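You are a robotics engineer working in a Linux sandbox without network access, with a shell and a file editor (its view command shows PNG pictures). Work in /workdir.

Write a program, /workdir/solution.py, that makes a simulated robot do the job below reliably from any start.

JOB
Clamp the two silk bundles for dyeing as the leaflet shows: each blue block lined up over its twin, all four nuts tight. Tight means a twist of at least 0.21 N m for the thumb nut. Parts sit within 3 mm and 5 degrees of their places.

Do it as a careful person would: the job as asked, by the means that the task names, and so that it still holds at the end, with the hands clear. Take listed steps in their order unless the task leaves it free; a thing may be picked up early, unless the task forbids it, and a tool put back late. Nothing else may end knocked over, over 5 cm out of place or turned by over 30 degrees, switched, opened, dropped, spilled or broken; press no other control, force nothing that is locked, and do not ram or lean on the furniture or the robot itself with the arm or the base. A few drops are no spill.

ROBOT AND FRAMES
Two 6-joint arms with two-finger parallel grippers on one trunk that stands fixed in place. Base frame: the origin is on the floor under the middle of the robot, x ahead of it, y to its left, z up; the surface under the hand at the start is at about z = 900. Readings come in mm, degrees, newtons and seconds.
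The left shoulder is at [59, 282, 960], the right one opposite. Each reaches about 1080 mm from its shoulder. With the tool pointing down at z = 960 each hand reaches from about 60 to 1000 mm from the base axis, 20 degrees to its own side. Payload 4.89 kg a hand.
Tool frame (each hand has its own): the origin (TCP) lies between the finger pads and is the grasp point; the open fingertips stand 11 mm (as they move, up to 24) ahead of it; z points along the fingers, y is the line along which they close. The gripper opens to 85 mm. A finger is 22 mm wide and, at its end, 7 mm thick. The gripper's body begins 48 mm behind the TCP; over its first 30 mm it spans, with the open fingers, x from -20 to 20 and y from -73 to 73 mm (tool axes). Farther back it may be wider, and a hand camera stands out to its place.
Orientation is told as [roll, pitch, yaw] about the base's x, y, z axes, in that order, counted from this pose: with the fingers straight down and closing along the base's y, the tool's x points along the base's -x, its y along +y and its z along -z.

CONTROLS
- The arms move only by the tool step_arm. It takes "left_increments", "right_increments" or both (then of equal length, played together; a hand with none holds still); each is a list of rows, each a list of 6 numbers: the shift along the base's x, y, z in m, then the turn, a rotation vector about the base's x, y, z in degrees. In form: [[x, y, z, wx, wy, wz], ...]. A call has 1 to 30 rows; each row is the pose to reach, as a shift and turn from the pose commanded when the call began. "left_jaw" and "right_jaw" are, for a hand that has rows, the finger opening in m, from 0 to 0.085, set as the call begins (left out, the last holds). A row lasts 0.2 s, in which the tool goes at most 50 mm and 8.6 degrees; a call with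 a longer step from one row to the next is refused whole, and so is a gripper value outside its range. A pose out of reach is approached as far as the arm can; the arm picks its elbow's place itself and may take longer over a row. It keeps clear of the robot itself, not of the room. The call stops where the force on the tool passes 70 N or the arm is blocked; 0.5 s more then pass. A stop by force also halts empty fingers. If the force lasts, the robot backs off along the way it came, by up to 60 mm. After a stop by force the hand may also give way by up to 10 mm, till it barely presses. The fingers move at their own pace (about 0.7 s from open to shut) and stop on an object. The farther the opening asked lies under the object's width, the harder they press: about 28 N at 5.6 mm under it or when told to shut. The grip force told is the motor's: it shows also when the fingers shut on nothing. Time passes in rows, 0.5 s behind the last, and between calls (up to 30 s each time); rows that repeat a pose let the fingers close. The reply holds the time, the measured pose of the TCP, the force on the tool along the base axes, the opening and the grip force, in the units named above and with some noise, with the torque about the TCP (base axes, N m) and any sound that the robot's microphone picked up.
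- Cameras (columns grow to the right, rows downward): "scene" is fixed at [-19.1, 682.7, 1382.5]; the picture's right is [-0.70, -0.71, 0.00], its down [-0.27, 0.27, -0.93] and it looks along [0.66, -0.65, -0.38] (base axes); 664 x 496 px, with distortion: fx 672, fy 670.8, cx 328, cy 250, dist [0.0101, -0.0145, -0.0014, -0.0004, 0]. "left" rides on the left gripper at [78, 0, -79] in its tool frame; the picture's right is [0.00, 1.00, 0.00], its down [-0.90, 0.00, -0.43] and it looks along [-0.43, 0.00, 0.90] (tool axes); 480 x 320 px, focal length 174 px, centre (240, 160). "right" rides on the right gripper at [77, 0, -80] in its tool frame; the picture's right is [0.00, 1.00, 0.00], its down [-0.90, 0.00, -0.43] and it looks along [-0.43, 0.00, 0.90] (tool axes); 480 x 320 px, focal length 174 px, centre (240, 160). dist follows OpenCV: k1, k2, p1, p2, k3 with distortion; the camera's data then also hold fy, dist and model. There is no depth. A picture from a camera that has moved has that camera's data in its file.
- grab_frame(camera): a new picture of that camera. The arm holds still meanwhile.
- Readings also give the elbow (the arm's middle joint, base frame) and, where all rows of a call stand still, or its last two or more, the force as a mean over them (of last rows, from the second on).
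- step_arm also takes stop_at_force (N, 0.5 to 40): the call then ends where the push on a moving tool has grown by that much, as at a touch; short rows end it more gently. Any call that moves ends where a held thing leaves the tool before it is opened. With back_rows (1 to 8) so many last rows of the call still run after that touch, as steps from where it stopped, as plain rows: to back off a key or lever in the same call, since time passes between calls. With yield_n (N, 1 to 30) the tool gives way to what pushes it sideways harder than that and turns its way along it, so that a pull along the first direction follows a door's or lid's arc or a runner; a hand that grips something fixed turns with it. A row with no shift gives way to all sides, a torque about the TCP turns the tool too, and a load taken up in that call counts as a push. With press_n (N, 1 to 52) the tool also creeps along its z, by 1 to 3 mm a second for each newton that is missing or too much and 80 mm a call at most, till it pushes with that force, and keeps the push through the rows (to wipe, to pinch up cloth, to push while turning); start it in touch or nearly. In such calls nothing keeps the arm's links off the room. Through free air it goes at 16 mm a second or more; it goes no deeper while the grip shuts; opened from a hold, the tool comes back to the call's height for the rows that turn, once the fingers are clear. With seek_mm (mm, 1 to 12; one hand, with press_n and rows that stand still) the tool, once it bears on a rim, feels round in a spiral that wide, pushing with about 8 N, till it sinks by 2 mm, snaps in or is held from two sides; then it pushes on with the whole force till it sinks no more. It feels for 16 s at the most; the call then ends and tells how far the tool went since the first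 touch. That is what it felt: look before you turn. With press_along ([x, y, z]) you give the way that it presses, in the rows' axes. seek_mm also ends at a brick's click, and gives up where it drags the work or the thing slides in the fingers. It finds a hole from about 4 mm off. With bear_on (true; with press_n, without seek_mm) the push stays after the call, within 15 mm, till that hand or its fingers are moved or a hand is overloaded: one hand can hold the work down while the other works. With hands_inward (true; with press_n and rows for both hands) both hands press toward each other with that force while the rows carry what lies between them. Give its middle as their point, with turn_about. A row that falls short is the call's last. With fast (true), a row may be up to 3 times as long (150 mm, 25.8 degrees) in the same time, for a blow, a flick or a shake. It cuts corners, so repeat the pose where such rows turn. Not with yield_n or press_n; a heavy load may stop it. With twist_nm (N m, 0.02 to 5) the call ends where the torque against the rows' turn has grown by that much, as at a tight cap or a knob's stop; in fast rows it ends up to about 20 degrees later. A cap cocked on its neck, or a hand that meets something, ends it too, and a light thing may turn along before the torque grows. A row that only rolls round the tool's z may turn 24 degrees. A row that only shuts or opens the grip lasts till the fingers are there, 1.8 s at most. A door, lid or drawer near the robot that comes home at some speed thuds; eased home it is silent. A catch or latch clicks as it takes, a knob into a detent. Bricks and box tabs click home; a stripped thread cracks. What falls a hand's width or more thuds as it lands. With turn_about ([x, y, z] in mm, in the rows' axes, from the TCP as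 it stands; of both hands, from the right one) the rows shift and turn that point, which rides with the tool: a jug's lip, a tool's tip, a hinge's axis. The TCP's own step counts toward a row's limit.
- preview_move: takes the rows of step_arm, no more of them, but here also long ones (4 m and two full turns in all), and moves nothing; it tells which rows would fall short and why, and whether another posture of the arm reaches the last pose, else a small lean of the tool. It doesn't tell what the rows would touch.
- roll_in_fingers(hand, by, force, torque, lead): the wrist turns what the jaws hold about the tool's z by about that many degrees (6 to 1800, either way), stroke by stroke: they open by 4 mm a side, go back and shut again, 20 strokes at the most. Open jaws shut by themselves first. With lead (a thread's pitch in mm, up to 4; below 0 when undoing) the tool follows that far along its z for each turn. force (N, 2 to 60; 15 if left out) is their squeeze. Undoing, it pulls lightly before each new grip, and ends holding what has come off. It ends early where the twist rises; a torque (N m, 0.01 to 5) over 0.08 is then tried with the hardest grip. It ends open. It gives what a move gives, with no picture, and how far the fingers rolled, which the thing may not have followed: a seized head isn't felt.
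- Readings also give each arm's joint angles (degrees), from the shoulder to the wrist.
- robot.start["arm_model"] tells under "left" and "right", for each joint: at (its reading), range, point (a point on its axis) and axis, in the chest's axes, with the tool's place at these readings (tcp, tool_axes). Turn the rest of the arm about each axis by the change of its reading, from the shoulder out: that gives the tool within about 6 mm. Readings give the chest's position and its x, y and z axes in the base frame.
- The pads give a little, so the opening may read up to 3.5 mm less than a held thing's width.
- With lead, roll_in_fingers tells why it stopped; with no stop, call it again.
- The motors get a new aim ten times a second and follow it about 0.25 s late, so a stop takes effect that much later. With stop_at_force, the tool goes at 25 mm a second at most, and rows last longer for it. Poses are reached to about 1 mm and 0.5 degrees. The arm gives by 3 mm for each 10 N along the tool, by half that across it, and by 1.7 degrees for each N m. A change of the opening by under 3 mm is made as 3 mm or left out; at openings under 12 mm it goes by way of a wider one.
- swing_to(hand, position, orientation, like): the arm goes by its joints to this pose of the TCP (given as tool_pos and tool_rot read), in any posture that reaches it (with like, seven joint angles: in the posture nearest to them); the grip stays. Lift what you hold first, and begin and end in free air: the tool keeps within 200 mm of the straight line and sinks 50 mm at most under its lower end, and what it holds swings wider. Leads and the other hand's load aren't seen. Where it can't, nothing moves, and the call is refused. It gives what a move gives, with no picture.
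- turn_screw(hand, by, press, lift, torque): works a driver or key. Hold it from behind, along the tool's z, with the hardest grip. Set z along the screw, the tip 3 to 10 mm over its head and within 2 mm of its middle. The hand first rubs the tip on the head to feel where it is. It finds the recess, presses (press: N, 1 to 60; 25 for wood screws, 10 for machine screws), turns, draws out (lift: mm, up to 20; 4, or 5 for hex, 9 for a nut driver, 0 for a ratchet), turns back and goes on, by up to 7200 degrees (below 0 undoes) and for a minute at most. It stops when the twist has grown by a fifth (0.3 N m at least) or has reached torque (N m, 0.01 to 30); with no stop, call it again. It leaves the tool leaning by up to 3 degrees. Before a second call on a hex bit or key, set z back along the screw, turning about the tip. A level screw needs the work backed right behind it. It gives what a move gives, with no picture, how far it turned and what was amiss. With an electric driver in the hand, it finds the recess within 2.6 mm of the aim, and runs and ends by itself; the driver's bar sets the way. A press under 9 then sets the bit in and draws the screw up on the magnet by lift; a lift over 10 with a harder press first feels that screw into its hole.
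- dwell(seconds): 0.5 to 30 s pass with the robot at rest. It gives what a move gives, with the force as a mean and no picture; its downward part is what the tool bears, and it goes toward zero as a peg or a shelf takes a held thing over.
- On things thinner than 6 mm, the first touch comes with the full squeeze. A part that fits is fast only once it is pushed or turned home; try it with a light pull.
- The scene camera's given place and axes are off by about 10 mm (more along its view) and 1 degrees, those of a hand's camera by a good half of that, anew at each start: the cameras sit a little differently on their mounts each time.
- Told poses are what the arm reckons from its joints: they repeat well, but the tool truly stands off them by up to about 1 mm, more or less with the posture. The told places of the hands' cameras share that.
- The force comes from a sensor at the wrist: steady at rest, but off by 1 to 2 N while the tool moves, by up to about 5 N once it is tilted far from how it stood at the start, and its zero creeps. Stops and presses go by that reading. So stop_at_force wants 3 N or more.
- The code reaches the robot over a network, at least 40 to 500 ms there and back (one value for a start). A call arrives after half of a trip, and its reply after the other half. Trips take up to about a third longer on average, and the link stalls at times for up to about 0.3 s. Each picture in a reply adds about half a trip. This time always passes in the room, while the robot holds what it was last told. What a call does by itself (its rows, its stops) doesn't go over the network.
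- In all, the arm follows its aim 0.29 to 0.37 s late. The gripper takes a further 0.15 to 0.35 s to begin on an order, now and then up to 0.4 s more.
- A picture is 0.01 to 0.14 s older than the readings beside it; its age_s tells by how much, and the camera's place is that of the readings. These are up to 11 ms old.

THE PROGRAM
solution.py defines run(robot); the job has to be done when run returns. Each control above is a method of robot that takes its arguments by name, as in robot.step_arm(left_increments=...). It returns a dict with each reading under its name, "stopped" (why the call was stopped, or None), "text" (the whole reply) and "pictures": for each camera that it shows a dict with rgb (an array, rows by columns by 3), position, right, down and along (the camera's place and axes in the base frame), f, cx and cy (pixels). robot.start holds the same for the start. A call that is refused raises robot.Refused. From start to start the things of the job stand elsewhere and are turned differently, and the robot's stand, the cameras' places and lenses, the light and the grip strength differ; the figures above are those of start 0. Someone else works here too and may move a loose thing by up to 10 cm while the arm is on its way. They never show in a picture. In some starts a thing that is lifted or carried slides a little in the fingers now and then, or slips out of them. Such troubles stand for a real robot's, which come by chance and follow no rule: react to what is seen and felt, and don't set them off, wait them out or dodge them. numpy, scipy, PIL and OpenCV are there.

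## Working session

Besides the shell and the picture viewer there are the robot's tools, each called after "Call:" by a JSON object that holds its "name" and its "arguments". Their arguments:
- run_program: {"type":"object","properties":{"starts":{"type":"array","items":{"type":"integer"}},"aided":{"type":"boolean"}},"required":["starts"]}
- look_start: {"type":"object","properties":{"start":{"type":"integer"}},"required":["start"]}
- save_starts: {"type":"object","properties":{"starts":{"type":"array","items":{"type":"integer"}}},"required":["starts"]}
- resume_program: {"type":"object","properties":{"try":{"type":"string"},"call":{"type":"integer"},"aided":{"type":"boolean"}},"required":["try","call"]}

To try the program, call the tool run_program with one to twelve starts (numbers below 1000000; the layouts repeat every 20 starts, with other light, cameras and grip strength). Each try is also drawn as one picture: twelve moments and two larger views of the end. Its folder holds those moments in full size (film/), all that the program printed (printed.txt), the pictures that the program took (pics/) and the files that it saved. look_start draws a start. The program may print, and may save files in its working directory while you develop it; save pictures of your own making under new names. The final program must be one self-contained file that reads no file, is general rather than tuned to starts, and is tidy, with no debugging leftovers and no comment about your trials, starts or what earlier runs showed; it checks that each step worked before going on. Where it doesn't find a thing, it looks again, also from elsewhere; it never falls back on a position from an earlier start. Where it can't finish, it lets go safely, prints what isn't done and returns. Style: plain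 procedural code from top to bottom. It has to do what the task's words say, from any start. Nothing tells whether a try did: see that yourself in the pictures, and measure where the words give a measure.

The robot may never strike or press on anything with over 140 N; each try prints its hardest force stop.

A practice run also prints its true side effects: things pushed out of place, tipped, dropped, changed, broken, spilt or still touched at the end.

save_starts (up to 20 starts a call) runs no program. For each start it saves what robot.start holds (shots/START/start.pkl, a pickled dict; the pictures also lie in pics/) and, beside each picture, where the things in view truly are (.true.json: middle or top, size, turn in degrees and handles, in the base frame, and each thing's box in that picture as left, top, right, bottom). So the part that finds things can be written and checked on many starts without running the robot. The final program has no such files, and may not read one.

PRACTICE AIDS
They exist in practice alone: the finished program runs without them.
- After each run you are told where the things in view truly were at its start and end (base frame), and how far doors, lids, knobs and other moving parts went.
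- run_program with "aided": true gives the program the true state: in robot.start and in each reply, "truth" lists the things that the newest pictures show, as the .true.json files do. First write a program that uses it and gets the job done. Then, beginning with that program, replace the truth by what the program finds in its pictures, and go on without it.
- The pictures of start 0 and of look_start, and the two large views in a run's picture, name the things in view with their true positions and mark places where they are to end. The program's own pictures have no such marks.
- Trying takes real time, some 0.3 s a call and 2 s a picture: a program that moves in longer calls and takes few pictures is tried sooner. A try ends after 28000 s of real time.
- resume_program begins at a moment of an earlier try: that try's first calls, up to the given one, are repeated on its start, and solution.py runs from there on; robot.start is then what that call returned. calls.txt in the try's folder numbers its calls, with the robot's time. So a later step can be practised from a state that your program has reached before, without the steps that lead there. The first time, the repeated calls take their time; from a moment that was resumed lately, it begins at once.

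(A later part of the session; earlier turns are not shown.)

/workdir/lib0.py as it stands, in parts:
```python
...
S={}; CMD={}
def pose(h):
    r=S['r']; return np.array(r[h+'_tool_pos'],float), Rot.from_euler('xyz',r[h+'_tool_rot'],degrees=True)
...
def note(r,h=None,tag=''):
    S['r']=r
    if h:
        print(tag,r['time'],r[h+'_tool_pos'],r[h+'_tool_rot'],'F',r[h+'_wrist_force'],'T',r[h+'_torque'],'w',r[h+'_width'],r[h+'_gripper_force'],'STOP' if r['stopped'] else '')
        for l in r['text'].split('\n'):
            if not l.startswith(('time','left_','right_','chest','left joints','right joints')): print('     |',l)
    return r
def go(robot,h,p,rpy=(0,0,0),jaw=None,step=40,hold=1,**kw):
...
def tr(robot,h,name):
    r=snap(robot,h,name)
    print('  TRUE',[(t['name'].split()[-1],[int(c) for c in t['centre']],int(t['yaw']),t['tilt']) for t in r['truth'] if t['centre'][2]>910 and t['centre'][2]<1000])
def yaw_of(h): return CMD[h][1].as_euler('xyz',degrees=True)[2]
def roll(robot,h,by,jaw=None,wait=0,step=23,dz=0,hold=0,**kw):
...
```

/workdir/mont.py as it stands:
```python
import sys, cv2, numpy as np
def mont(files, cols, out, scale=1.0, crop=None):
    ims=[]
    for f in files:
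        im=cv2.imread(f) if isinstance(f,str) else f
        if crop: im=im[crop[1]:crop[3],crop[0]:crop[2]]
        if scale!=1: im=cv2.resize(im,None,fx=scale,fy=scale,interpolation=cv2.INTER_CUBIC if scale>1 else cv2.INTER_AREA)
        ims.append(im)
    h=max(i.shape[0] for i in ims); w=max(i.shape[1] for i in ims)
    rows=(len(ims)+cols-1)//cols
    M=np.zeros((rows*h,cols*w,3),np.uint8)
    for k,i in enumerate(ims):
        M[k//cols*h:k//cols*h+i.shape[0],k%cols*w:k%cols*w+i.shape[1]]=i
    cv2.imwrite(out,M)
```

Call:
{"name": "resume_program", "arguments": {"try": "runs/008_start0", "call": 153, "aided": true}}

```text
start 0: the program ran to its end; ended at 428 s after 42 calls; force stops 0; side effects: clamp base is still touched; clamp nut0 is still touched; picture: runs/009_start0/film.png
truly, at the start (base frame, mm): dye clamp base middle [605.0, 70.0, 936.0], turned -90.0 degrees; white silk bundle middle [583.0, -147.0, 907.0], turned -20.0 degrees; round resist block middle [694.0, -171.0, 907.0], turned -180.0 degrees; clamp bar middle [755.0, 145.0, 906.0], turned -90.0 degrees; yellow silk bundle middle [551.0, 287.0, 907.0], turned 159.0 degrees; square resist block middle [721.0, 285.0, 907.0], turned -161.0 degrees; clamp bar middle [750.0, -63.0, 906.0], turned -95.0 degrees; thumb nut middle [734.0, 378.0, 908.0], turned 92.0 degrees; thumb nut middle [520.0, 162.0, 908.0], turned -93.0 degrees; thumb nut middle [692.0, 180.0, 908.0], turned 97.0 degrees; thumb nut middle [700.0, -1.0, 908.0], turned -179.0 degrees; dyeing leaflet middle [679.0, -450.0, 1033.0], turned -90.0 degrees
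truly, at the end (base frame, mm): dye clamp base middle [602.0, 69.0, 936.0], turned -92.0 degrees; white silk bundle middle [605.0, 153.0, 928.0], turned -92.0 degrees; round resist block middle [606.0, 154.0, 942.0], turned 179.0 degrees; clamp bar middle [605.0, 154.0, 956.0], turned -91.0 degrees; yellow silk bundle middle [551.0, 287.0, 907.0], turned 159.0 degrees; square resist block middle [721.0, 285.0, 907.0], turned -161.0 degrees; clamp bar middle [750.0, -63.0, 906.0], turned -95.0 degrees; thumb nut middle [606.0, 204.0, 970.0], turned -92.0 degrees; thumb nut middle [520.0, 162.0, 908.0], turned -93.0 degrees; thumb nut middle [603.0, 104.0, 970.0], turned -5.0 degrees; thumb nut middle [700.0, -1.0, 908.0], turned -179.0 degrees; dyeing leaflet middle [679.0, -450.0, 1033.0], turned -90.0 degrees
5.8, 204.0, 990.6] [0.2, 0.1, 149.8] F [-2.4, 1.3, 1.7] T [-0.06, -0.06, -0.01] w 28.2 28.3 
roll -2 395.4 [605.9, 204.1, 990.6] [0.3, 0.1, 147.9] F [-3.1, 0.3, 1.9] T [-0.02, -0.06, -0.09] w 28.2 27.7 
roll -2 397.1 [605.8, 204.0, 990.6] [0.2, 0.2, 145.9] F [-3.8, 0.2, 2.4] T [-0.11, -0.01, 0.02] w 28.2 27.9 
roll -2 398.8 [605.9, 204.0, 990.5] [0.2, 0.2, 143.8] F [-1.8, -3.3, 2.3] T [0.12, -0.08, 0.09] w 28.2 27.9 
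roll -2 400.5 [605.9, 204.0, 990.5] [0.0, 0.2, 142.0] F [-1.3, -3.5, 3.1] T [0.19, -0.11, 0.06] w 28.2 28.1 
roll -2 402.2 [605.8, 204.0, 990.5] [-0.2, 0.3, 140.0] F [-1.2, -3.1, 2.9] T [0.12, -0.09, 0.09] w 27.5 27.8 
roll -2 404.0 [605.9, 204.0, 990.4] [-0.1, 0.1, 138.0] F [-0.6, -2.9, 1.7] T [0.04, -0.05, 0.03] w 27.5 27.7 
roll -2 405.7 [605.8, 204.0, 990.4] [-0.2, 0.2, 136.1] F [-1.8, -3.2, 2.7] T [0.06, -0.16, 0.05] w 27.5 27.2 
roll -2 407.4 [605.9, 204.0, 990.4] [-0.1, 0.2, 134.2] F [-2.2, -3.3, 3.1] T [0.19, -0.17, 0.09] w 27.5 27.7 
roll -2 409.1 [605.9, 204.0, 990.4] [-0.1, 0.2, 132.0] F [-1.4, -3.1, 2.2] T [0.03, -0.1, 0.08] w 27.5 28.0 
roll -2 410.8 [605.9, 204.0, 990.4] [-0.1, 0.3, 130.0] F [-1.1, -3.2, 2.0] T [0.03, -0.15, 0.05] w 27.5 28.0 
roll -2 412.6 [606.0, 204.0, 990.4] [-0.1, 0.0, 128.0] F [-1.5, -2.7, 2.4] T [0.02, -0.12, 0.01] w 27.5 27.8 
roll -2 414.3 [605.9, 204.0, 990.4] [-0.2, 0.0, 126.0] F [-2.2, -3.4, 2.7] T [0.05, -0.23, 0.05] w 27.5 27.8 
roll -2 416.0 [605.9, 204.1, 990.3] [-0.1, 0.2, 124.0] F [-1.5, -3.1, 0.6] T [0.17, -0.26, 0.13] w 27.5 27.6 
roll -2 417.7 [605.9, 204.1, 990.3] [-0.2, 0.2, 122.1] F [-1.1, -2.5, 0.9] T [-0.05, -0.13, 0.06] w 27.5 27.7 
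roll -2 419.4 [606.1, 204.0, 990.3] [-0.2, -0.1, 120.1] F [-3.6, -0.4, 1.0] T [-0.16, -0.19, 0.07] w 27.5 27.9 
roll -2 421.1 [606.0, 204.1, 990.3] [-0.2, 0.1, 118.2] F [0.4, -0.4, 0.8] T [0.23, -0.39, 0.13] w 27.5 28.0 
roll -2 422.8 [605.9, 204.1, 990.3] [-0.3, 0.3, 116.3] F [2.5, 0.5, 0.8] T [0.04, -0.27, 0.05] w 27.5 28.1 
roll -2 424.5 [606.0, 204.1, 990.3] [-0.2, 0.0, 114.1] F [2.9, 0.2, 0.3] T [-0.03, -0.05, 0.05] w 27.5 27.9 
roll -2 426.2 [605.9, 204.1, 990.3] [-0.1, 0.0, 112.1] F [3.2, 0.4, 0.5] T [-0.02, 0.07, 0.05] w 27.5 27.8 
roll -2 427.9 [606.0, 204.1, 990.3] [-0.1, 0.0, 110.1] F [-2.3, 0.0, 0.4] T [-0.07, 0.0, 0.09] w 27.5 27.8 
  TRUE [('base', [602, 69, 936], -92, 0), ('bundle', [605, 153, 928], -92, 0), ('block', [606, 154, 942], 179, 0), ('bar', [605, 154, 956], -91, 0), ('nut', [606, 204, 970], -92, 0), ('nut', [603, 104, 970], -5, 0)]
```

```bash
cd /workdir; cut -c1-220 runs/009_start0/printed.txt | head -18
```

```text
roll -2 360.2 [603.6, 103.7, 990.1] [0.0, 0.1, 89.5] F [2.2, 0.1, 1.1] T [-0.09, -0.03, 0.1] w 27.5 27.1 
roll -2 361.9 [603.6, 103.7, 990.0] [0.1, 0.1, 87.6] F [2.1, 0.1, 0.7] T [-0.03, -0.15, 0.1] w 27.5 27.6 
roll -2 363.6 [603.6, 103.7, 990.0] [0.1, 0.1, 85.6] F [2.4, 0.0, 0.5] T [0.01, -0.08, 0.05] w 27.5 27.3 
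roll -2 365.3 [603.6, 103.7, 990.0] [0.1, 0.1, 83.6] F [2.2, 0.1, 0.3] T [-0.02, -0.06, 0.08] w 27.5 26.9 
roll -2 367.1 [603.6, 103.7, 990.0] [0.1, 0.1, 81.5] F [2.8, -0.5, 0.6] T [0.0, -0.04, 0.11] w 27.5 27.1 
roll -2 368.8 [603.6, 103.7, 990.0] [0.1, 0.1, 79.6] F [1.3, 0.3, 0.5] T [-0.01, -0.14, 0.12] w 27.5 27.7 
roll -2 370.5 [603.6, 103.7, 990.0] [0.1, 0.0, 77.7] F [2.5, -0.1, 0.6] T [0.06, -0.13, 0.1] w 27.5 27.6 
roll -2 372.2 [603.5, 103.7, 990.0] [-0.1, -0.1, 75.7] F [4.3, 0.2, 0.6] T [-0.11, -0.03, 0.04] w 27.5 27.6 
roll -2 373.9 [603.5, 103.8, 990.0] [-0.2, 0.1, 73.7] F [1.8, 0.3, 0.8] T [-0.11, -0.25, 0.09] w 27.5 27.6 
roll -2 375.8 [603.5, 103.8, 990.0] [-0.1, 0.0, 71.7] F [-0.1, -2.1, 0.6] T [0.07, -0.22, 0.21] w 28.2 27.3 
roll -2 377.5 [603.5, 103.8, 990.0] [-0.1, 0.1, 69.5] F [3.3, -0.1, 0.5] T [0.09, -0.01, 0.21] w 28.2 27.4 
roll -2 379.2 [603.4, 103.8, 990.0] [-0.2, 0.0, 67.7] F [2.2, -0.4, 0.9] T [0.03, -0.24, 0.16] w 28.2 27.1 
roll -2 381.0 [603.5, 103.8, 990.0] [0.0, 0.1, 65.7] F [1.8, -0.8, 0.3] T [-0.03, -0.23, 0.15] w 28.2 27.2 
roll -2 382.7 [603.5, 103.8, 990.0] [0.0, 0.0, 63.7] F [2.3, -0.3, 0.5] T [0.05, -0.08, 0.22] w 28.2 27.4 
  TRUE [('base', [602, 69, 936], -92, 0), ('bundle', [605, 153, 928], -92, 0), ('block', [606, 154, 942], 179, 0), ('bar', [605, 154, 956], -90, 0), ('nut', [606, 204, 970], -56, 0), ('nut', [603, 104, 970], -2, 0)]
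roll 86 386.8 [604.1, 103.8, 990.1] [0.0, 0.3, 149.9] F [-0.9, -0.3, 0.8] T [0.05, -0.15, 0.01] w 41.9 0.0 
go [ 603.  104. 1030.]  388.1 [603.2, 104.2, 1030.6] [0.0, 0.3, 149.8] F [-0.4, -0.6, 0.4] T [0.09, -0.07, -0.02] w 41.9 0.1 
go [ 606.2  204.  1030. ]  389.9 [606.2, 204.2, 1030.3] [0.1, 0.1, 149.8] F [-0.8, -0.3, 0.3] T [0.04, -0.15, -0.01] w 41.9 0.0 
```

```bash
cd /workdir; cat lib0.py > solution.py; cat >> solution.py <<'E'
def run(robot):
    S['r']=robot.dwell(seconds=0.5)
    for h in('left','right'): CMD[h]=pose(h)
    L='left';R='right'
    go(robot,L,CMD[L][0],(0,0,yaw_of(L)),jaw=0,hold=2)
    for k in range(22):
        r=roll(robot,L,-10,step=5,hold=1)
        T=[robot.dwell(seconds=0.5)['left_torque'][2] for j in range(3)]
        print('      ',T)
        if k%4==3: tr(robot,L,'a')
    tr(robot,L,'a')
    print(r['right_wrist_force'],r['right_torque'])
E
```

```text
(no output)
```

Call:
{"name": "resume_program", "arguments": {"try": "runs/008_start0", "call": 153, "aided": true}}

```text
start 0: the program ran to its end; ended at 479 s after 96 calls; force stops 0; side effects: clamp base is still touched; clamp nut2 is still touched; picture: runs/010_start0/film.png
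truly, at the start (base frame, mm): dye clamp base middle [605.0, 70.0, 936.0], turned -90.0 degrees; white silk bundle middle [583.0, -147.0, 907.0], turned -20.0 degrees; round resist block middle [694.0, -171.0, 907.0], turned -180.0 degrees; clamp bar middle [755.0, 145.0, 906.0], turned -90.0 degrees; yellow silk bundle middle [551.0, 287.0, 907.0], turned 159.0 degrees; square resist block middle [721.0, 285.0, 907.0], turned -161.0 degrees; clamp bar middle [750.0, -63.0, 906.0], turned -95.0 degrees; thumb nut middle [734.0, 378.0, 908.0], turned 92.0 degrees; thumb nut middle [520.0, 162.0, 908.0], turned -93.0 degrees; thumb nut middle [692.0, 180.0, 908.0], turned 97.0 degrees; thumb nut middle [700.0, -1.0, 908.0], turned -179.0 degrees; dyeing leaflet middle [679.0, -450.0, 1033.0], turned -90.0 degrees
truly, at the end (base frame, mm): dye clamp base middle [602.0, 69.0, 936.0], turned -92.0 degrees; white silk bundle middle [605.0, 153.0, 928.0], turned -91.0 degrees; round resist block middle [605.0, 154.0, 942.0], turned 179.0 degrees; clamp bar middle [605.0, 154.0, 956.0], turned -90.0 degrees; yellow silk bundle middle [551.0, 287.0, 907.0], turned 159.0 degrees; square resist block middle [721.0, 285.0, 907.0], turned -161.0 degrees; clamp bar middle [750.0, -63.0, 906.0], turned -95.0 degrees; thumb nut middle [606.0, 204.0, 970.0], turned -52.0 degrees; thumb nut middle [520.0, 162.0, 908.0], turned -93.0 degrees; thumb nut middle [603.0, 104.0, 969.0], turned -36.0 degrees; thumb nut middle [700.0, -1.0, 908.0], turned -179.0 degrees; dyeing leaflet middle [679.0, -450.0, 1033.0], turned -90.0 degrees
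 [0.7, -2.1, 1.3] T [0.08, -0.06, 0.24] w 29.4 27.9 
       [0.16, 0.07, 0.05]
roll -10 420.7 [603.6, 103.5, 990.1] [0.0, -0.2, -28.6] F [-1.0, -3.2, 0.3] T [0.01, -0.16, 0.13] w 30.1 27.8 
       [0.0, 0.03, -0.04]
  TRUE [('base', [602, 69, 936], -91, 0), ('bundle', [605, 153, 928], -91, 0), ('block', [605, 154, 942], 179, 0), ('bar', [604, 154, 956], -90, 0), ('nut', [606, 204, 970], -53, 0), ('nut', [603, 104, 970], -26, 0)]
roll -10 426.4 [603.6, 103.4, 990.1] [-0.1, 0.0, -38.8] F [-1.9, -3.4, 3.0] T [0.09, -0.03, 0.01] w 29.1 27.8 
       [-0.07, -0.02, -0.04]
roll -10 431.7 [603.2, 103.6, 990.2] [0.1, -0.2, -48.1] F [-0.2, -2.9, 0.4] T [-0.19, -0.03, 0.27] w 28.2 27.2 
       [0.07, 0.09, 0.07]
roll -10 437.0 [603.3, 103.5, 990.1] [0.0, -0.2, -58.0] F [-1.2, -3.5, 0.7] T [-0.02, -0.02, 0.36] w 29.1 27.9 
       [0.17, 0.09, 0.15]
roll -10 442.3 [603.1, 104.0, 990.1] [-0.2, -0.3, -68.2] F [-1.9, -2.2, 0.4] T [0.0, -0.07, 0.26] w 29.4 27.6 
       [0.09, 0.06, 0.11]
  TRUE [('base', [602, 69, 936], -92, 0), ('bundle', [605, 153, 928], -91, 0), ('block', [605, 154, 942], 179, 0), ('bar', [604, 154, 956], -90, 0), ('nut', [606, 204, 970], -53, 0), ('nut', [603, 104, 969], -31, 0)]
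roll -10 448.0 [603.2, 103.6, 990.1] [0.1, -0.2, -78.2] F [-3.4, -1.8, 1.5] T [0.02, -0.07, 0.24] w 30.1 27.7 
       [0.01, 0.06, 0.06]
roll -10 453.3 [603.2, 104.0, 990.1] [-0.1, -0.2, -88.7] F [-3.9, -0.9, 0.7] T [0.04, -0.06, -0.01] w 29.1 28.3 
       [-0.1, -0.02, -0.04]
roll -10 458.6 [603.2, 103.6, 990.2] [0.0, -0.1, -98.2] F [-3.6, -2.0, 3.2] T [0.06, 0.03, 0.32] w 27.5 27.6 
       [0.06, 0.02, 0.11]
roll -10 463.9 [603.5, 104.0, 990.0] [-0.2, -0.1, -108.1] F [-2.1, 2.4, 0.4] T [0.05, -0.02, 0.34] w 29.1 28.1 
       [0.14, 0.14, 0.07]
  TRUE [('base', [602, 69, 936], -92, 0), ('bundle', [605, 153, 928], -91, 0), ('block', [606, 154, 942], 179, 0), ('bar', [605, 154, 956], -90, 0), ('nut', [606, 204, 970], -52, 0), ('nut', [603, 104, 969], -34, 0)]
roll -10 469.7 [603.5, 104.1, 990.1] [0.0, -0.2, -118.1] F [0.2, -1.2, 0.3] T [0.09, -0.13, 0.3] w 29.4 27.6 
       [0.17, 0.14, 0.11]
roll -10 475.0 [603.4, 103.9, 990.2] [0.0, -0.2, -128.3] F [-1.4, -1.7, 0.6] T [0.02, 0.0, 0.15] w 30.1 27.9 
       [0.06, 0.03, 0.03]
  TRUE [('base', [602, 69, 936], -92, 0), ('bundle', [605, 153, 928], -91, 0), ('block', [605, 154, 942], 179, 0), ('bar', [605, 154, 956], -90, 0), ('nut', [606, 204, 970], -52, 0), ('nut', [603, 104, 969], -36, 0)]
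[-3.5, -1.9, 25.1] [-0.06, 0.26, 0.01]
```

```bash
cd /workdir; cut -c1-220 runs/010_start0/printed.txt | head -24
```

```text
go [603.6 103.7 990.1]  360.0 [603.6, 103.7, 990.1] [0.1, 0.1, 91.4] F [2.0, -0.3, 0.5] T [0.0, -0.09, -0.02] w 27.5 27.0 
roll -10 361.5 [603.6, 103.8, 990.0] [0.0, 0.1, 81.6] F [2.1, 0.2, 0.8] T [-0.06, -0.24, 0.13] w 27.5 27.8 
       [0.01, 0.06, 0.02]
roll -10 366.8 [603.5, 103.9, 990.0] [-0.2, 0.0, 71.8] F [1.4, 0.4, 0.7] T [-0.08, -0.04, 0.25] w 27.5 27.8 
       [0.08, 0.14, 0.03]
roll -10 372.1 [603.5, 103.9, 990.0] [-0.1, 0.0, 62.1] F [-0.8, -3.2, 0.6] T [-0.03, -0.12, 0.28] w 28.2 27.3 
       [0.2, 0.16, 0.12]
roll -10 377.5 [603.5, 103.8, 990.0] [-0.1, -0.2, 52.0] F [1.4, -3.4, 0.9] T [0.13, -0.03, 0.38] w 28.2 27.1 
       [0.24, 0.07, 0.13]
  TRUE [('base', [602, 69, 936], -92, 0), ('bundle', [605, 153, 928], -92, 0), ('block', [606, 154, 942], 179, 0), ('bar', [605, 154, 956], -90, 0), ('nut', [606, 204, 970], -55, 0), ('nut', [603, 104, 970], -14, 0)]
roll -10 383.2 [603.4, 103.7, 990.0] [-0.2, -0.2, 41.9] F [1.1, 0.5, 0.6] T [-0.06, -0.05, 0.34] w 29.1 27.6 
       [0.12, 0.13, 0.21]
roll -10 388.5 [603.6, 103.9, 990.1] [-0.1, -0.3, 31.7] F [1.3, -0.5, 0.5] T [-0.08, -0.17, 0.19] w 29.4 27.9 
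       [0.04, 0.07, 0.09]
roll -10 393.9 [603.9, 103.9, 990.2] [-0.1, -0.1, 21.4] F [-1.7, 0.3, 0.4] T [-0.07, -0.17, 0.11] w 30.1 27.6 
       [0.04, 0.04, 0.0]
roll -10 399.1 [603.2, 103.7, 990.1] [-0.1, -0.3, 11.3] F [1.4, -1.0, 0.4] T [0.18, 0.01, -0.03] w 29.1 28.2 
       [0.04, -0.05, -0.02]
  TRUE [('base', [602, 69, 936], -92, 0), ('bundle', [605, 153, 928], -91, 0), ('block', [606, 154, 942], 179, 0), ('bar', [605, 154, 956], -90, 0), ('nut', [606, 204, 970], -54, 0), ('nut', [603, 104, 970], -19, 0)]
roll -10 404.8 [604.0, 103.7, 990.2] [0.0, -0.4, 2.0] F [1.3, -0.4, 0.2] T [-0.23, -0.22, 0.3] w 28.2 27.5 
       [0.06, 0.07, 0.12]
roll -10 410.1 [603.4, 103.6, 990.1] [0.1, 0.0, -8.1] F [-0.4, -2.3, 1.6] T [-0.15, -0.05, 0.26] w 29.1 27.9 
       [0.09, 0.11, 0.05]
roll -10 415.4 [603.9, 103.4, 990.0] [0.0, 0.0, -18.4] F [0.7, -2.1, 1.3] T [0.08, -0.06, 0.24] w 29.4 27.9 
```

```bash
cd /workdir; cat lib0.py > solution.py; cat >> solution.py <<'E'
def run(robot):
    S['r']=robot.dwell(seconds=0.5)
    for h in('left','right'): CMD[h]=pose(h)
    L='left';R='right'
    for t in (0.25,0.32):
        r=note(robot.roll_in_fingers(hand=L,by=180,lead=1.0,torque=t,force=30),L,'roll %s'%t)
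        tr(robot,L,'a')
    CMD[L]=pose(L)
    go(robot,L,[603,104,1030],(0,0,90))
    go(robot,L,[606.2,204,1030],(0,0,90))
    go(robot,L,[606.2,204,990],(0,0,90))
    for t in (0.25,0.32,0.45):
        r=note(robot.roll_in_fingers(hand=L,by=180,lead=1.0,torque=t,force=30),L,'roll %s'%t)
        tr(robot,L,'a')
    print(r['right_wrist_force'],r['right_torque'])
E
```

```text
(no output)
```

Call:
{"name": "resume_program", "arguments": {"try": "runs/008_start0", "call": 153, "aided": true}}

```text
start 0: the program ran to its end; ended at 431 s after 14 calls; force stops 0; side effects: clamp base is still touched; picture: runs/011_start0/film.png
truly, at the start (base frame, mm): dye clamp base middle [605.0, 70.0, 936.0], turned -90.0 degrees; white silk bundle middle [583.0, -147.0, 907.0], turned -20.0 degrees; round resist block middle [694.0, -171.0, 907.0], turned -180.0 degrees; clamp bar middle [755.0, 145.0, 906.0], turned -90.0 degrees; yellow silk bundle middle [551.0, 287.0, 907.0], turned 159.0 degrees; square resist block middle [721.0, 285.0, 907.0], turned -161.0 degrees; clamp bar middle [750.0, -63.0, 906.0], turned -95.0 degrees; thumb nut middle [734.0, 378.0, 908.0], turned 92.0 degrees; thumb nut middle [520.0, 162.0, 908.0], turned -93.0 degrees; thumb nut middle [692.0, 180.0, 908.0], turned 97.0 degrees; thumb nut middle [700.0, -1.0, 908.0], turned -179.0 degrees; dyeing leaflet middle [679.0, -450.0, 1033.0], turned -90.0 degrees
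truly, at the end (base frame, mm): dye clamp base middle [602.0, 69.0, 936.0], turned -91.0 degrees; white silk bundle middle [604.0, 154.0, 928.0], turned -91.0 degrees; round resist block middle [605.0, 154.0, 942.0], turned 179.0 degrees; clamp bar middle [604.0, 155.0, 956.0], turned -91.0 degrees; yellow silk bundle middle [551.0, 287.0, 907.0], turned 159.0 degrees; square resist block middle [721.0, 285.0, 907.0], turned -161.0 degrees; clamp bar middle [750.0, -63.0, 906.0], turned -95.0 degrees; thumb nut middle [605.0, 204.0, 970.0], turned 126.0 degrees; thumb nut middle [520.0, 162.0, 908.0], turned -93.0 degrees; thumb nut middle [602.0, 104.0, 970.0], turned 16.0 degrees; thumb nut middle [700.0, -1.0, 908.0], turned -179.0 degrees; dyeing leaflet middle [679.0, -450.0, 1033.0], turned -90.0 degrees
 0.7] T [0.03, -0.08, -0.01] w 41.9 0.1 STOP
     | fingers rolled: 0.0
     | strokes: 2
     | stopped: the twist at the wrist rose to the torque asked for
  TRUE [('base', [602, 69, 936], -92, 0), ('bundle', [605, 153, 928], -92, 0), ('block', [606, 154, 942], 179, 0), ('bar', [605, 154, 956], -91, 0), ('nut', [606, 204, 970], -53, 0), ('nut', [603, 104, 970], 20, 0)]
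roll 0.32 385.0 [603.3, 103.9, 990.5] [-0.4, 0.1, 82.9] F [-0.9, 0.4, 0.5] T [-0.05, -0.15, -0.01] w 41.9 0.0 STOP
     | fingers rolled: 0.0
     | strokes: 2
     | stopped: the twist at the wrist rose to the torque asked for
  TRUE [('base', [602, 69, 936], -92, 0), ('bundle', [605, 153, 928], -92, 0), ('block', [606, 154, 942], 179, 0), ('bar', [605, 154, 956], -91, 0), ('nut', [606, 204, 970], -51, 0), ('nut', [603, 104, 970], 15, 0)]
go [ 603.  104. 1030.]  386.7 [603.3, 103.9, 1030.8] [0.0, 0.2, 90.0] F [-1.1, -0.2, 0.5] T [0.05, -0.18, -0.03] w 41.9 0.0 
go [ 606.2  204.  1030. ]  388.4 [605.9, 204.3, 1030.1] [0.0, 0.2, 90.0] F [-0.4, -0.2, 0.4] T [0.04, -0.09, -0.01] w 41.9 0.0 
go [606.2 204.  990. ]  389.7 [606.1, 204.3, 989.7] [0.0, 0.2, 90.0] F [-0.1, 0.4, 0.6] T [-0.04, -0.05, -0.01] w 41.9 0.0 
roll 0.25 402.9 [606.2, 203.5, 989.6] [-0.2, -0.2, -90.0] F [-0.3, -0.1, 1.1] T [0.03, -0.07, -0.01] w 44.8 0.0 
     | fingers rolled: 180.0
     | strokes: 2
  TRUE [('base', [602, 69, 936], -92, 0), ('bundle', [605, 153, 928], -92, 0), ('block', [605, 154, 942], 179, 0), ('bar', [605, 155, 956], -91, 0), ('nut', [606, 204, 970], 158, 0), ('nut', [603, 104, 970], 16, 0)]
roll 0.32 417.1 [605.2, 202.8, 989.7] [0.0, 0.1, -104.3] F [-0.5, 0.2, 0.4] T [-0.01, -0.08, -0.01] w 41.9 0.0 STOP
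     | fingers rolled: 0.0
     | strokes: 2
     | stopped: the twist at the wrist rose to the torque asked for
  TRUE [('base', [602, 69, 936], -91, 0), ('bundle', [604, 154, 928], -91, 0), ('block', [605, 154, 942], 179, 0), ('bar', [604, 155, 956], -91, 0), ('nut', [605, 204, 970], 143, 0), ('nut', [603, 104, 970], 16, 0)]
roll 0.45 430.8 [604.0, 202.8, 990.0] [0.1, 0.2, -121.6] F [-0.7, 0.3, 0.3] T [-0.04, -0.13, -0.01] w 41.9 0.0 STOP
     | fingers rolled: 7.0
     | strokes: 2
     | stopped: the twist at the wrist rose to the torque asked for
  TRUE [('base', [602, 69, 936], -91, 0), ('bundle', [604, 154, 928], -91, 0), ('block', [605, 154, 942], 179, 0), ('bar', [604, 155, 956], -91, 0), ('nut', [605, 204, 970], 126, 0), ('nut', [602, 104, 970], 16, 0)]
[-3.8, -1.7, 23.8] [-0.03, 0.25, 0.07]
```

```bash
cd /workdir; cut -c1-220 runs/011_start0/printed.txt | head -12
```

```text
roll 0.25 371.3 [603.6, 103.7, 989.9] [-0.1, 0.1, 88.2] F [-0.4, 0.0, 0.7] T [0.03, -0.08, -0.01] w 41.9 0.1 STOP
     | fingers rolled: 0.0
     | strokes: 2
     | stopped: the twist at the wrist rose to the torque asked for
  TRUE [('base', [602, 69, 936], -92, 0), ('bundle', [605, 153, 928], -92, 0), ('block', [606, 154, 942], 179, 0), ('bar', [605, 154, 956], -91, 0), ('nut', [606, 204, 970], -53, 0), ('nut', [603, 104, 970], 20, 0)]
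roll 0.32 385.0 [603.3, 103.9, 990.5] [-0.4, 0.1, 82.9] F [-0.9, 0.4, 0.5] T [-0.05, -0.15, -0.01] w 41.9 0.0 STOP
     | fingers rolled: 0.0
     | strokes: 2
     | stopped: the twist at the wrist rose to the torque asked for
  TRUE [('base', [602, 69, 936], -92, 0), ('bundle', [605, 153, 928], -92, 0), ('block', [606, 154, 942], 179, 0), ('bar', [605, 154, 956], -91, 0), ('nut', [606, 204, 970], -51, 0), ('nut', [603, 104, 970], 15, 0)]
go [ 603.  104. 1030.]  386.7 [603.3, 103.9, 1030.8] [0.0, 0.2, 90.0] F [-1.1, -0.2, 0.5] T [0.05, -0.18, -0.03] w 41.9 0.0 
go [ 606.2  204.  1030. ]  388.4 [605.9, 204.3, 1030.1] [0.0, 0.2, 90.0] F [-0.4, -0.2, 0.4] T [0.04, -0.09, -0.01] w 41.9 0.0 
```

```bash
cd /workdir; tail -2 runs/011_start0/calls.txt; cat lib0.py > solution.py; cat >> solution.py <<'E'
import time
def run(robot):
    print('clock',time.time())
    S['r']=robot.dwell(seconds=0.5)
    for h in('left','right'): CMD[h]=pose(h)
    L='left';R='right'
    go(robot,L,[605.3,204,1030],(0,0,0))
    go(robot,L,[602.6,104,1030],(0,0,90))
    go(robot,L,[602.6,104,990],(0,0,90))
    for t in (0.32,0.45,0.6,0.8,1.1):
        r=note(robot.roll_in_fingers(hand=L,by=90,lead=1.0,torque=t,force=30),L,'roll %s'%t)
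        tr(robot,L,'a')
    print(r['right_wrist_force'],r['right_torque'])
    print('clock',time.time())
E
```

```text
166 430.8 s roll_in_fingers
167 431.1 s grab_frame
```

Call:
{"name": "resume_program", "arguments": {"try": "runs/011_start0", "call": 166, "aided": true}}

```text
start 0: the program ran to its end; ended at 505 s after 14 calls; force stops 0; side effects: clamp base is still touched; picture: runs/012_start0/film.png
truly, at the start (base frame, mm): dye clamp base middle [605.0, 70.0, 936.0], turned -90.0 degrees; white silk bundle middle [583.0, -147.0, 907.0], turned -20.0 degrees; round resist block middle [694.0, -171.0, 907.0], turned -180.0 degrees; clamp bar middle [755.0, 145.0, 906.0], turned -90.0 degrees; yellow silk bundle middle [551.0, 287.0, 907.0], turned 159.0 degrees; square resist block middle [721.0, 285.0, 907.0], turned -161.0 degrees; clamp bar middle [750.0, -63.0, 906.0], turned -95.0 degrees; thumb nut middle [734.0, 378.0, 908.0], turned 92.0 degrees; thumb nut middle [520.0, 162.0, 908.0], turned -93.0 degrees; thumb nut middle [692.0, 180.0, 908.0], turned 97.0 degrees; thumb nut middle [700.0, -1.0, 908.0], turned -179.0 degrees; dyeing leaflet middle [679.0, -450.0, 1033.0], turned -90.0 degrees
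truly, at the end (base frame, mm): dye clamp base middle [602.0, 69.0, 936.0], turned -91.0 degrees; white silk bundle middle [604.0, 154.0, 928.0], turned -91.0 degrees; round resist block middle [605.0, 154.0, 942.0], turned 179.0 degrees; clamp bar middle [604.0, 155.0, 956.0], turned -91.0 degrees; yellow silk bundle middle [551.0, 287.0, 907.0], turned 159.0 degrees; square resist block middle [721.0, 285.0, 907.0], turned -161.0 degrees; clamp bar middle [750.0, -63.0, 906.0], turned -95.0 degrees; thumb nut middle [605.0, 204.0, 970.0], turned 126.0 degrees; thumb nut middle [520.0, 162.0, 908.0], turned -93.0 degrees; thumb nut middle [602.0, 104.0, 970.0], turned 14.0 degrees; thumb nut middle [700.0, -1.0, 908.0], turned -179.0 degrees; dyeing leaflet middle [679.0, -450.0, 1033.0], turned -90.0 degrees
clock 1798640612.277379
go [ 605.3  204.  1030. ]  436.4 [605.1, 203.5, 1030.2] [-0.1, -0.4, 0.2] F [-0.4, 0.1, 0.1] T [-0.02, -0.07, -0.03] w 41.9 0.1 
go [ 602.6  104.  1030. ]  439.9 [602.2, 103.3, 1030.8] [-0.4, -0.1, 90.2] F [-0.1, 0.2, 0.6] T [-0.02, -0.01, -0.01] w 41.9 0.1 
go [602.6 104.  990. ]  441.2 [602.5, 103.9, 989.9] [-0.4, -0.1, 90.1] F [-0.2, -0.1, 0.8] T [0.02, -0.07, -0.02] w 41.9 0.0 
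roll 0.32 454.8 [602.7, 104.7, 990.7] [-0.2, 0.0, 83.2] F [-0.4, -0.1, 0.8] T [0.03, -0.09, 0.01] w 43.2 0.0 STOP
     | fingers rolled: 0.0
     | strokes: 2
     | stopped: the twist at the wrist rose to the torque asked for
  TRUE [('base', [602, 69, 936], -91, 0), ('bundle', [604, 154, 928], -91, 0), ('block', [605, 154, 942], 179, 0), ('bar', [604, 155, 956], -91, 0), ('nut', [605, 204, 970], 126, 0), ('nut', [602, 104, 970], 16, 0)]
roll 0.45 468.3 [602.6, 105.2, 991.0] [-0.5, 0.1, 81.9] F [-0.7, -0.3, 0.7] T [0.05, -0.11, -0.02] w 41.9 0.0 STOP
     | fingers rolled: 0.0
     | strokes: 2
     | stopped: the twist at the wrist rose to the torque asked for
  TRUE [('base', [602, 69, 936], -91, 0), ('bundle', [604, 154, 928], -91, 0), ('block', [605, 154, 942], 179, 0), ('bar', [604, 155, 956], -91, 0), ('nut', [605, 204, 970], 126, 0), ('nut', [602, 104, 970], 16, 0)]
roll 0.6 478.5 [603.4, 103.8, 991.3] [-0.1, -0.3, -7.9] F [-0.3, -0.1, 0.8] T [0.01, -0.06, -0.02] w 41.9 0.1 
     | fingers rolled: 90.0
     | strokes: 2
  TRUE [('base', [601, 69, 936], -91, 0), ('bundle', [604, 154, 928], -91, 0), ('block', [604, 154, 942], 179, 0), ('bar', [604, 155, 956], -91, 0), ('nut', [604, 204, 970], 126, 0), ('nut', [602, 104, 970], 15, 0)]
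roll 0.8 487.7 [602.3, 102.2, 991.3] [0.4, -0.2, -97.9] F [-0.5, -0.3, 0.3] T [0.06, -0.08, 0.0] w 41.9 0.2 
     | fingers rolled: 90.0
     | strokes: 2
  TRUE [('base', [601, 69, 936], -91, 0), ('bundle', [604, 154, 928], -91, 0), ('block', [604, 154, 942], 179, 0), ('bar', [604, 155, 956], -91, 0), ('nut', [604, 204, 970], 126, 0), ('nut', [602, 104, 970], 15, 0)]
roll 1.1 504.3 [602.7, 103.8, 991.7] [0.3, -0.3, -126.9] F [-0.3, -0.1, 0.5] T [0.03, -0.06, -0.02] w 41.9 0.0 
     | fingers rolled: 90.0
     | strokes: 2
  TRUE [('base', [602, 69, 936], -91, 0), ('bundle', [604, 154, 928], -91, 0), ('block', [605, 154, 942], 179, 0), ('bar', [604, 155, 956], -91, 0), ('nut', [605, 204, 970], 126, 0), ('nut', [602, 104, 970], 14, 0)]
[-3.8, -1.1, 23.9] [-0.02, 0.21, -0.01]
clock 1798640783.870996
```

```bash
cd /workdir; cut -c1-220 runs/012_start0/printed.txt | head -12
```

```text
clock 1798640612.277379
go [ 605.3  204.  1030. ]  436.4 [605.1, 203.5, 1030.2] [-0.1, -0.4, 0.2] F [-0.4, 0.1, 0.1] T [-0.02, -0.07, -0.03] w 41.9 0.1 
go [ 602.6  104.  1030. ]  439.9 [602.2, 103.3, 1030.8] [-0.4, -0.1, 90.2] F [-0.1, 0.2, 0.6] T [-0.02, -0.01, -0.01] w 41.9 0.1 
go [602.6 104.  990. ]  441.2 [602.5, 103.9, 989.9] [-0.4, -0.1, 90.1] F [-0.2, -0.1, 0.8] T [0.02, -0.07, -0.02] w 41.9 0.0 
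roll 0.32 454.8 [602.7, 104.7, 990.7] [-0.2, 0.0, 83.2] F [-0.4, -0.1, 0.8] T [0.03, -0.09, 0.01] w 43.2 0.0 STOP
     | fingers rolled: 0.0
     | strokes: 2
     | stopped: the twist at the wrist rose to the torque asked for
  TRUE [('base', [602, 69, 936], -91, 0), ('bundle', [604, 154, 928], -91, 0), ('block', [605, 154, 942], 179, 0), ('bar', [604, 155, 956], -91, 0), ('nut', [605, 204, 970], 126, 0), ('nut', [602, 104, 970], 16, 0)]
roll 0.45 468.3 [602.6, 105.2, 991.0] [-0.5, 0.1, 81.9] F [-0.7, -0.3, 0.7] T [0.05, -0.11, -0.02] w 41.9 0.0 STOP
     | fingers rolled: 0.0
     | strokes: 2
```

```bash
cd /workdir; python3 - <<'E'
import pickle,glob,numpy as np
from scipy.spatial.transform import Rotation as Rot
from mont import *
R0=np.diag([-1.,1,-1])
for f in sorted(glob.glob('runs/004_start0/c??.pkl'))[::2]:
    pic,r,t=pickle.load(open(f,'rb'))
    R=Rot.from_euler('xyz',r['left_tool_rot'],degrees=True).as_matrix()@R0
    print(np.round(R.T@(np.array(pic['position'])-r['left_tool_pos']),2),np.round(R.T@pic['along'],4),np.round(R.T@pic['right'],4))
ims=[cv2.resize(cv2.imread('shots/11/pics/000_scene.png')[0:230,200:500],None,fx=3,fy=3,interpolation=cv2.INTER_CUBIC),
cv2.resize(cv2.imread('shots/8/pics/000_scene.png')[20:250,30:330],None,fx=3,fy=3,interpolation=cv2.INTER_CUBIC),
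cv2.resize(cv2.imread('shots/15/pics/000_scene.png')[0:230,100:400],None,fx=3,fy=3,interpolation=cv2.INTER_CUBIC),
cv2.resize(cv2.imread('shots/0/pics/000_scene.png')[250:365,230:380],None,fx=6,fy=6,interpolation=cv2.INTER_CUBIC)]
mont(ims,2,'v/a.png')
E
```

```text
[ 7.782e+01  1.000e-02 -7.979e+01] [-4.314e-01 -5.000e-04  9.022e-01] [-3.e-04  1.e+00  4.e-04]
[ 78.1   -0.   -79.63] [-0.4307  0.      0.9025] [ 0.e+00  1.e+00 -1.e-04]
[ 7.81e+01 -8.00e-02 -8.01e+01] [-0.4292  0.0013  0.9032] [-3.0e-04  1.0e+00 -1.5e-03]
[ 78.55   0.3  -79.85] [-0.4305  0.001   0.9026] [ 1.e-04  1.e+00 -9.e-04]
[ 78.44  -0.15 -79.76] [-0.4297 -0.      0.903 ] [1.e-03 1.e+00 3.e-04]
[ 78.62   0.   -79.53] [-4.297e-01  3.000e-04  9.029e-01] [9.e-04 1.e+00 2.e-04]
[ 78.33  -0.17 -79.26] [-4.307e-01  1.000e-04  9.024e-01] [2.e-04 1.e+00 0.e+00]
[ 78.63  -0.22 -79.74] [-0.43   -0.0011  0.9028] [1.0000e-04 1.0001e+00 1.3000e-03]
```

View /workdir/v/a.png

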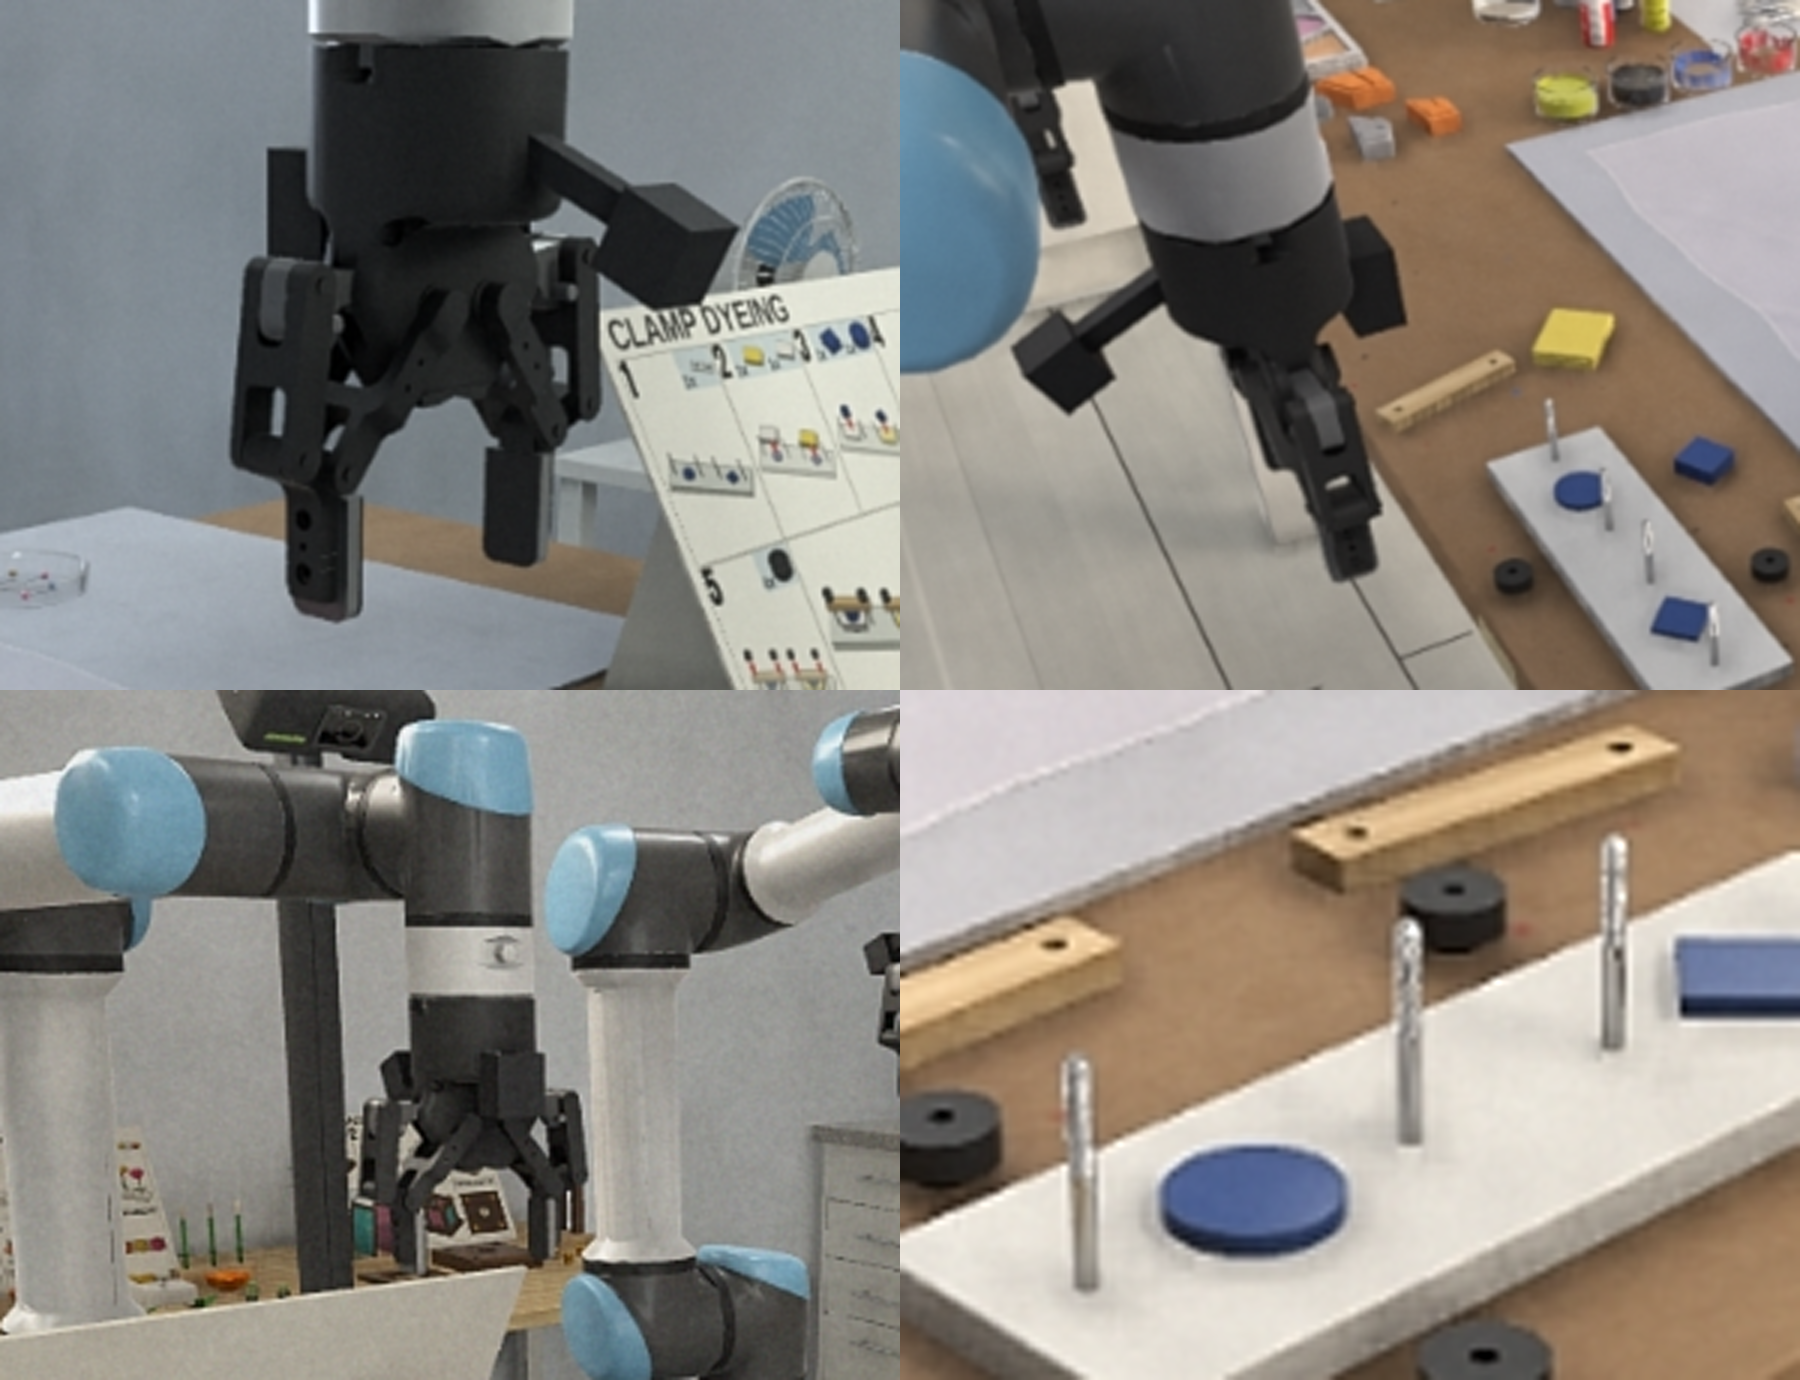

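```bash
cd /workdir; cat > stats.py <<'E'
import pickle,json,numpy as np,cv2
def truth(i):
    th={}
    for c in ['scene','left','right']:
        for t in json.load(open(f'/workdir/shots/{i}/pics/000_{c}.true.json'))['things']:
            th[(t['name'],tuple(t['centre']))]=t
    return list(th.values())
if __name__=='__main__':
  out={}
  for i in range(20):
    s=pickle.load(open(f'shots/{i}/start.pkl','rb'))
    for h in ('left','right'):
        p=s['pictures'][h]; im=p['rgb'].astype(float)
        r,g,b=im[...,0],im[...,1],im[...,2]
        m=(r>1.08*g)&(g>1.12*b)&(r<1.7*g)&(g<1.9*b)&(r>45)
        tab=np.median(im[m],0)
        out.setdefault('TABLE',[]).append(tab)
        out.setdefault('TABLEratio',[]).append([tab[0]/tab[1],tab[2]/tab[1],m.mean()])
        Rc=np.array([p['right'],p['down'],p['along']])
        for t in truth(i):
            X=np.array(t['centre']); X[2]=t['foot_top_z'][1]
            if 'base' in t['name']: X[2]=915
            if 'leaf' in t['name']: continue
            c=Rc@(X-p['position']); u,v=c[:2]/c[2]*p['f']+[240,160]
            if not(8<u<472 and 8<v<175): continue
            u,v=int(u),int(v); pa=im[v-4:v+5,u-4:u+5].reshape(-1,3)
            d=np.linalg.norm(pa-tab,axis=1); col=np.median(pa[d>=np.percentile(d,60)],0)
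            out.setdefault(t['name'],[]).append(col/tab)
  np.set_printoptions(precision=2,suppress=True,linewidth=150)
  for k,v in out.items():
    v=np.array(v); print(k,len(v)); q=np.c_[v,v[:,0]/v[:,1],v[:,2]/v[:,1]]
    print(np.percentile(q,[0,10,50,90,100],axis=0).T)
E
python3 stats.py
```

```text
TABLE 40
[[102.   113.6  134.   154.6  184.  ]
 [ 86.    95.4  109.   125.6  151.  ]
 [ 68.    74.7   84.    96.1  122.  ]
 [  1.13   1.18   1.22   1.26   1.31]
 [  0.74   0.74   0.78   0.81   0.83]]
TABLEratio 40
[[1.13 1.18 1.22 1.26 1.31]
 [0.74 0.74 0.78 0.81 0.83]
 [0.14 0.15 0.2  0.28 0.32]
 [1.41 1.45 1.57 1.68 1.76]
 [0.18 0.19 0.26 0.37 0.44]]
dye clamp base 22
[[1.28 1.36 1.42 1.5  1.57]
 [1.59 1.67 1.75 1.85 1.95]
 [2.04 2.16 2.26 2.4  2.51]
 [0.8  0.8  0.81 0.82 0.82]
 [1.25 1.27 1.29 1.3  1.3 ]]
white silk bundle 25
[[1.39 1.52 1.66 1.78 1.81]
 [1.69 1.86 2.02 2.17 2.21]
 [2.09 2.45 2.6  2.79 2.85]
 [0.8  0.82 0.82 0.83 0.83]
 [1.24 1.28 1.29 1.32 1.33]]
yellow silk bundle 14
[[1.43 1.54 1.59 1.63 1.67]
 [1.7  1.76 1.79 1.85 1.88]
 [1.08 1.1  1.15 1.22 1.31]
 [0.84 0.87 0.89 0.89 0.89]
 [0.61 0.62 0.64 0.66 0.77]]
thumb nut 42
[[0.23 0.32 0.39 0.45 0.47]
 [0.25 0.36 0.48 0.53 0.58]
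 [0.29 0.44 0.61 0.68 0.75]
 [0.79 0.79 0.83 0.88 0.93]
 [1.15 1.2  1.27 1.31 1.35]]
round resist block 4
[[0.38 0.4  0.46 0.5  0.51]
 [0.67 0.69 0.75 0.81 0.81]
 [1.51 1.52 1.59 1.67 1.67]
 [0.57 0.58 0.61 0.62 0.62]
 [2.05 2.07 2.12 2.21 2.25]]
square resist block 3
[[0.38 0.38 0.38 0.41 0.41]
 [0.67 0.67 0.69 0.7  0.7 ]
 [1.51 1.51 1.53 1.55 1.56]
 [0.55 0.55 0.57 0.58 0.59]
 [2.18 2.19 2.25 2.27 2.27]]
```

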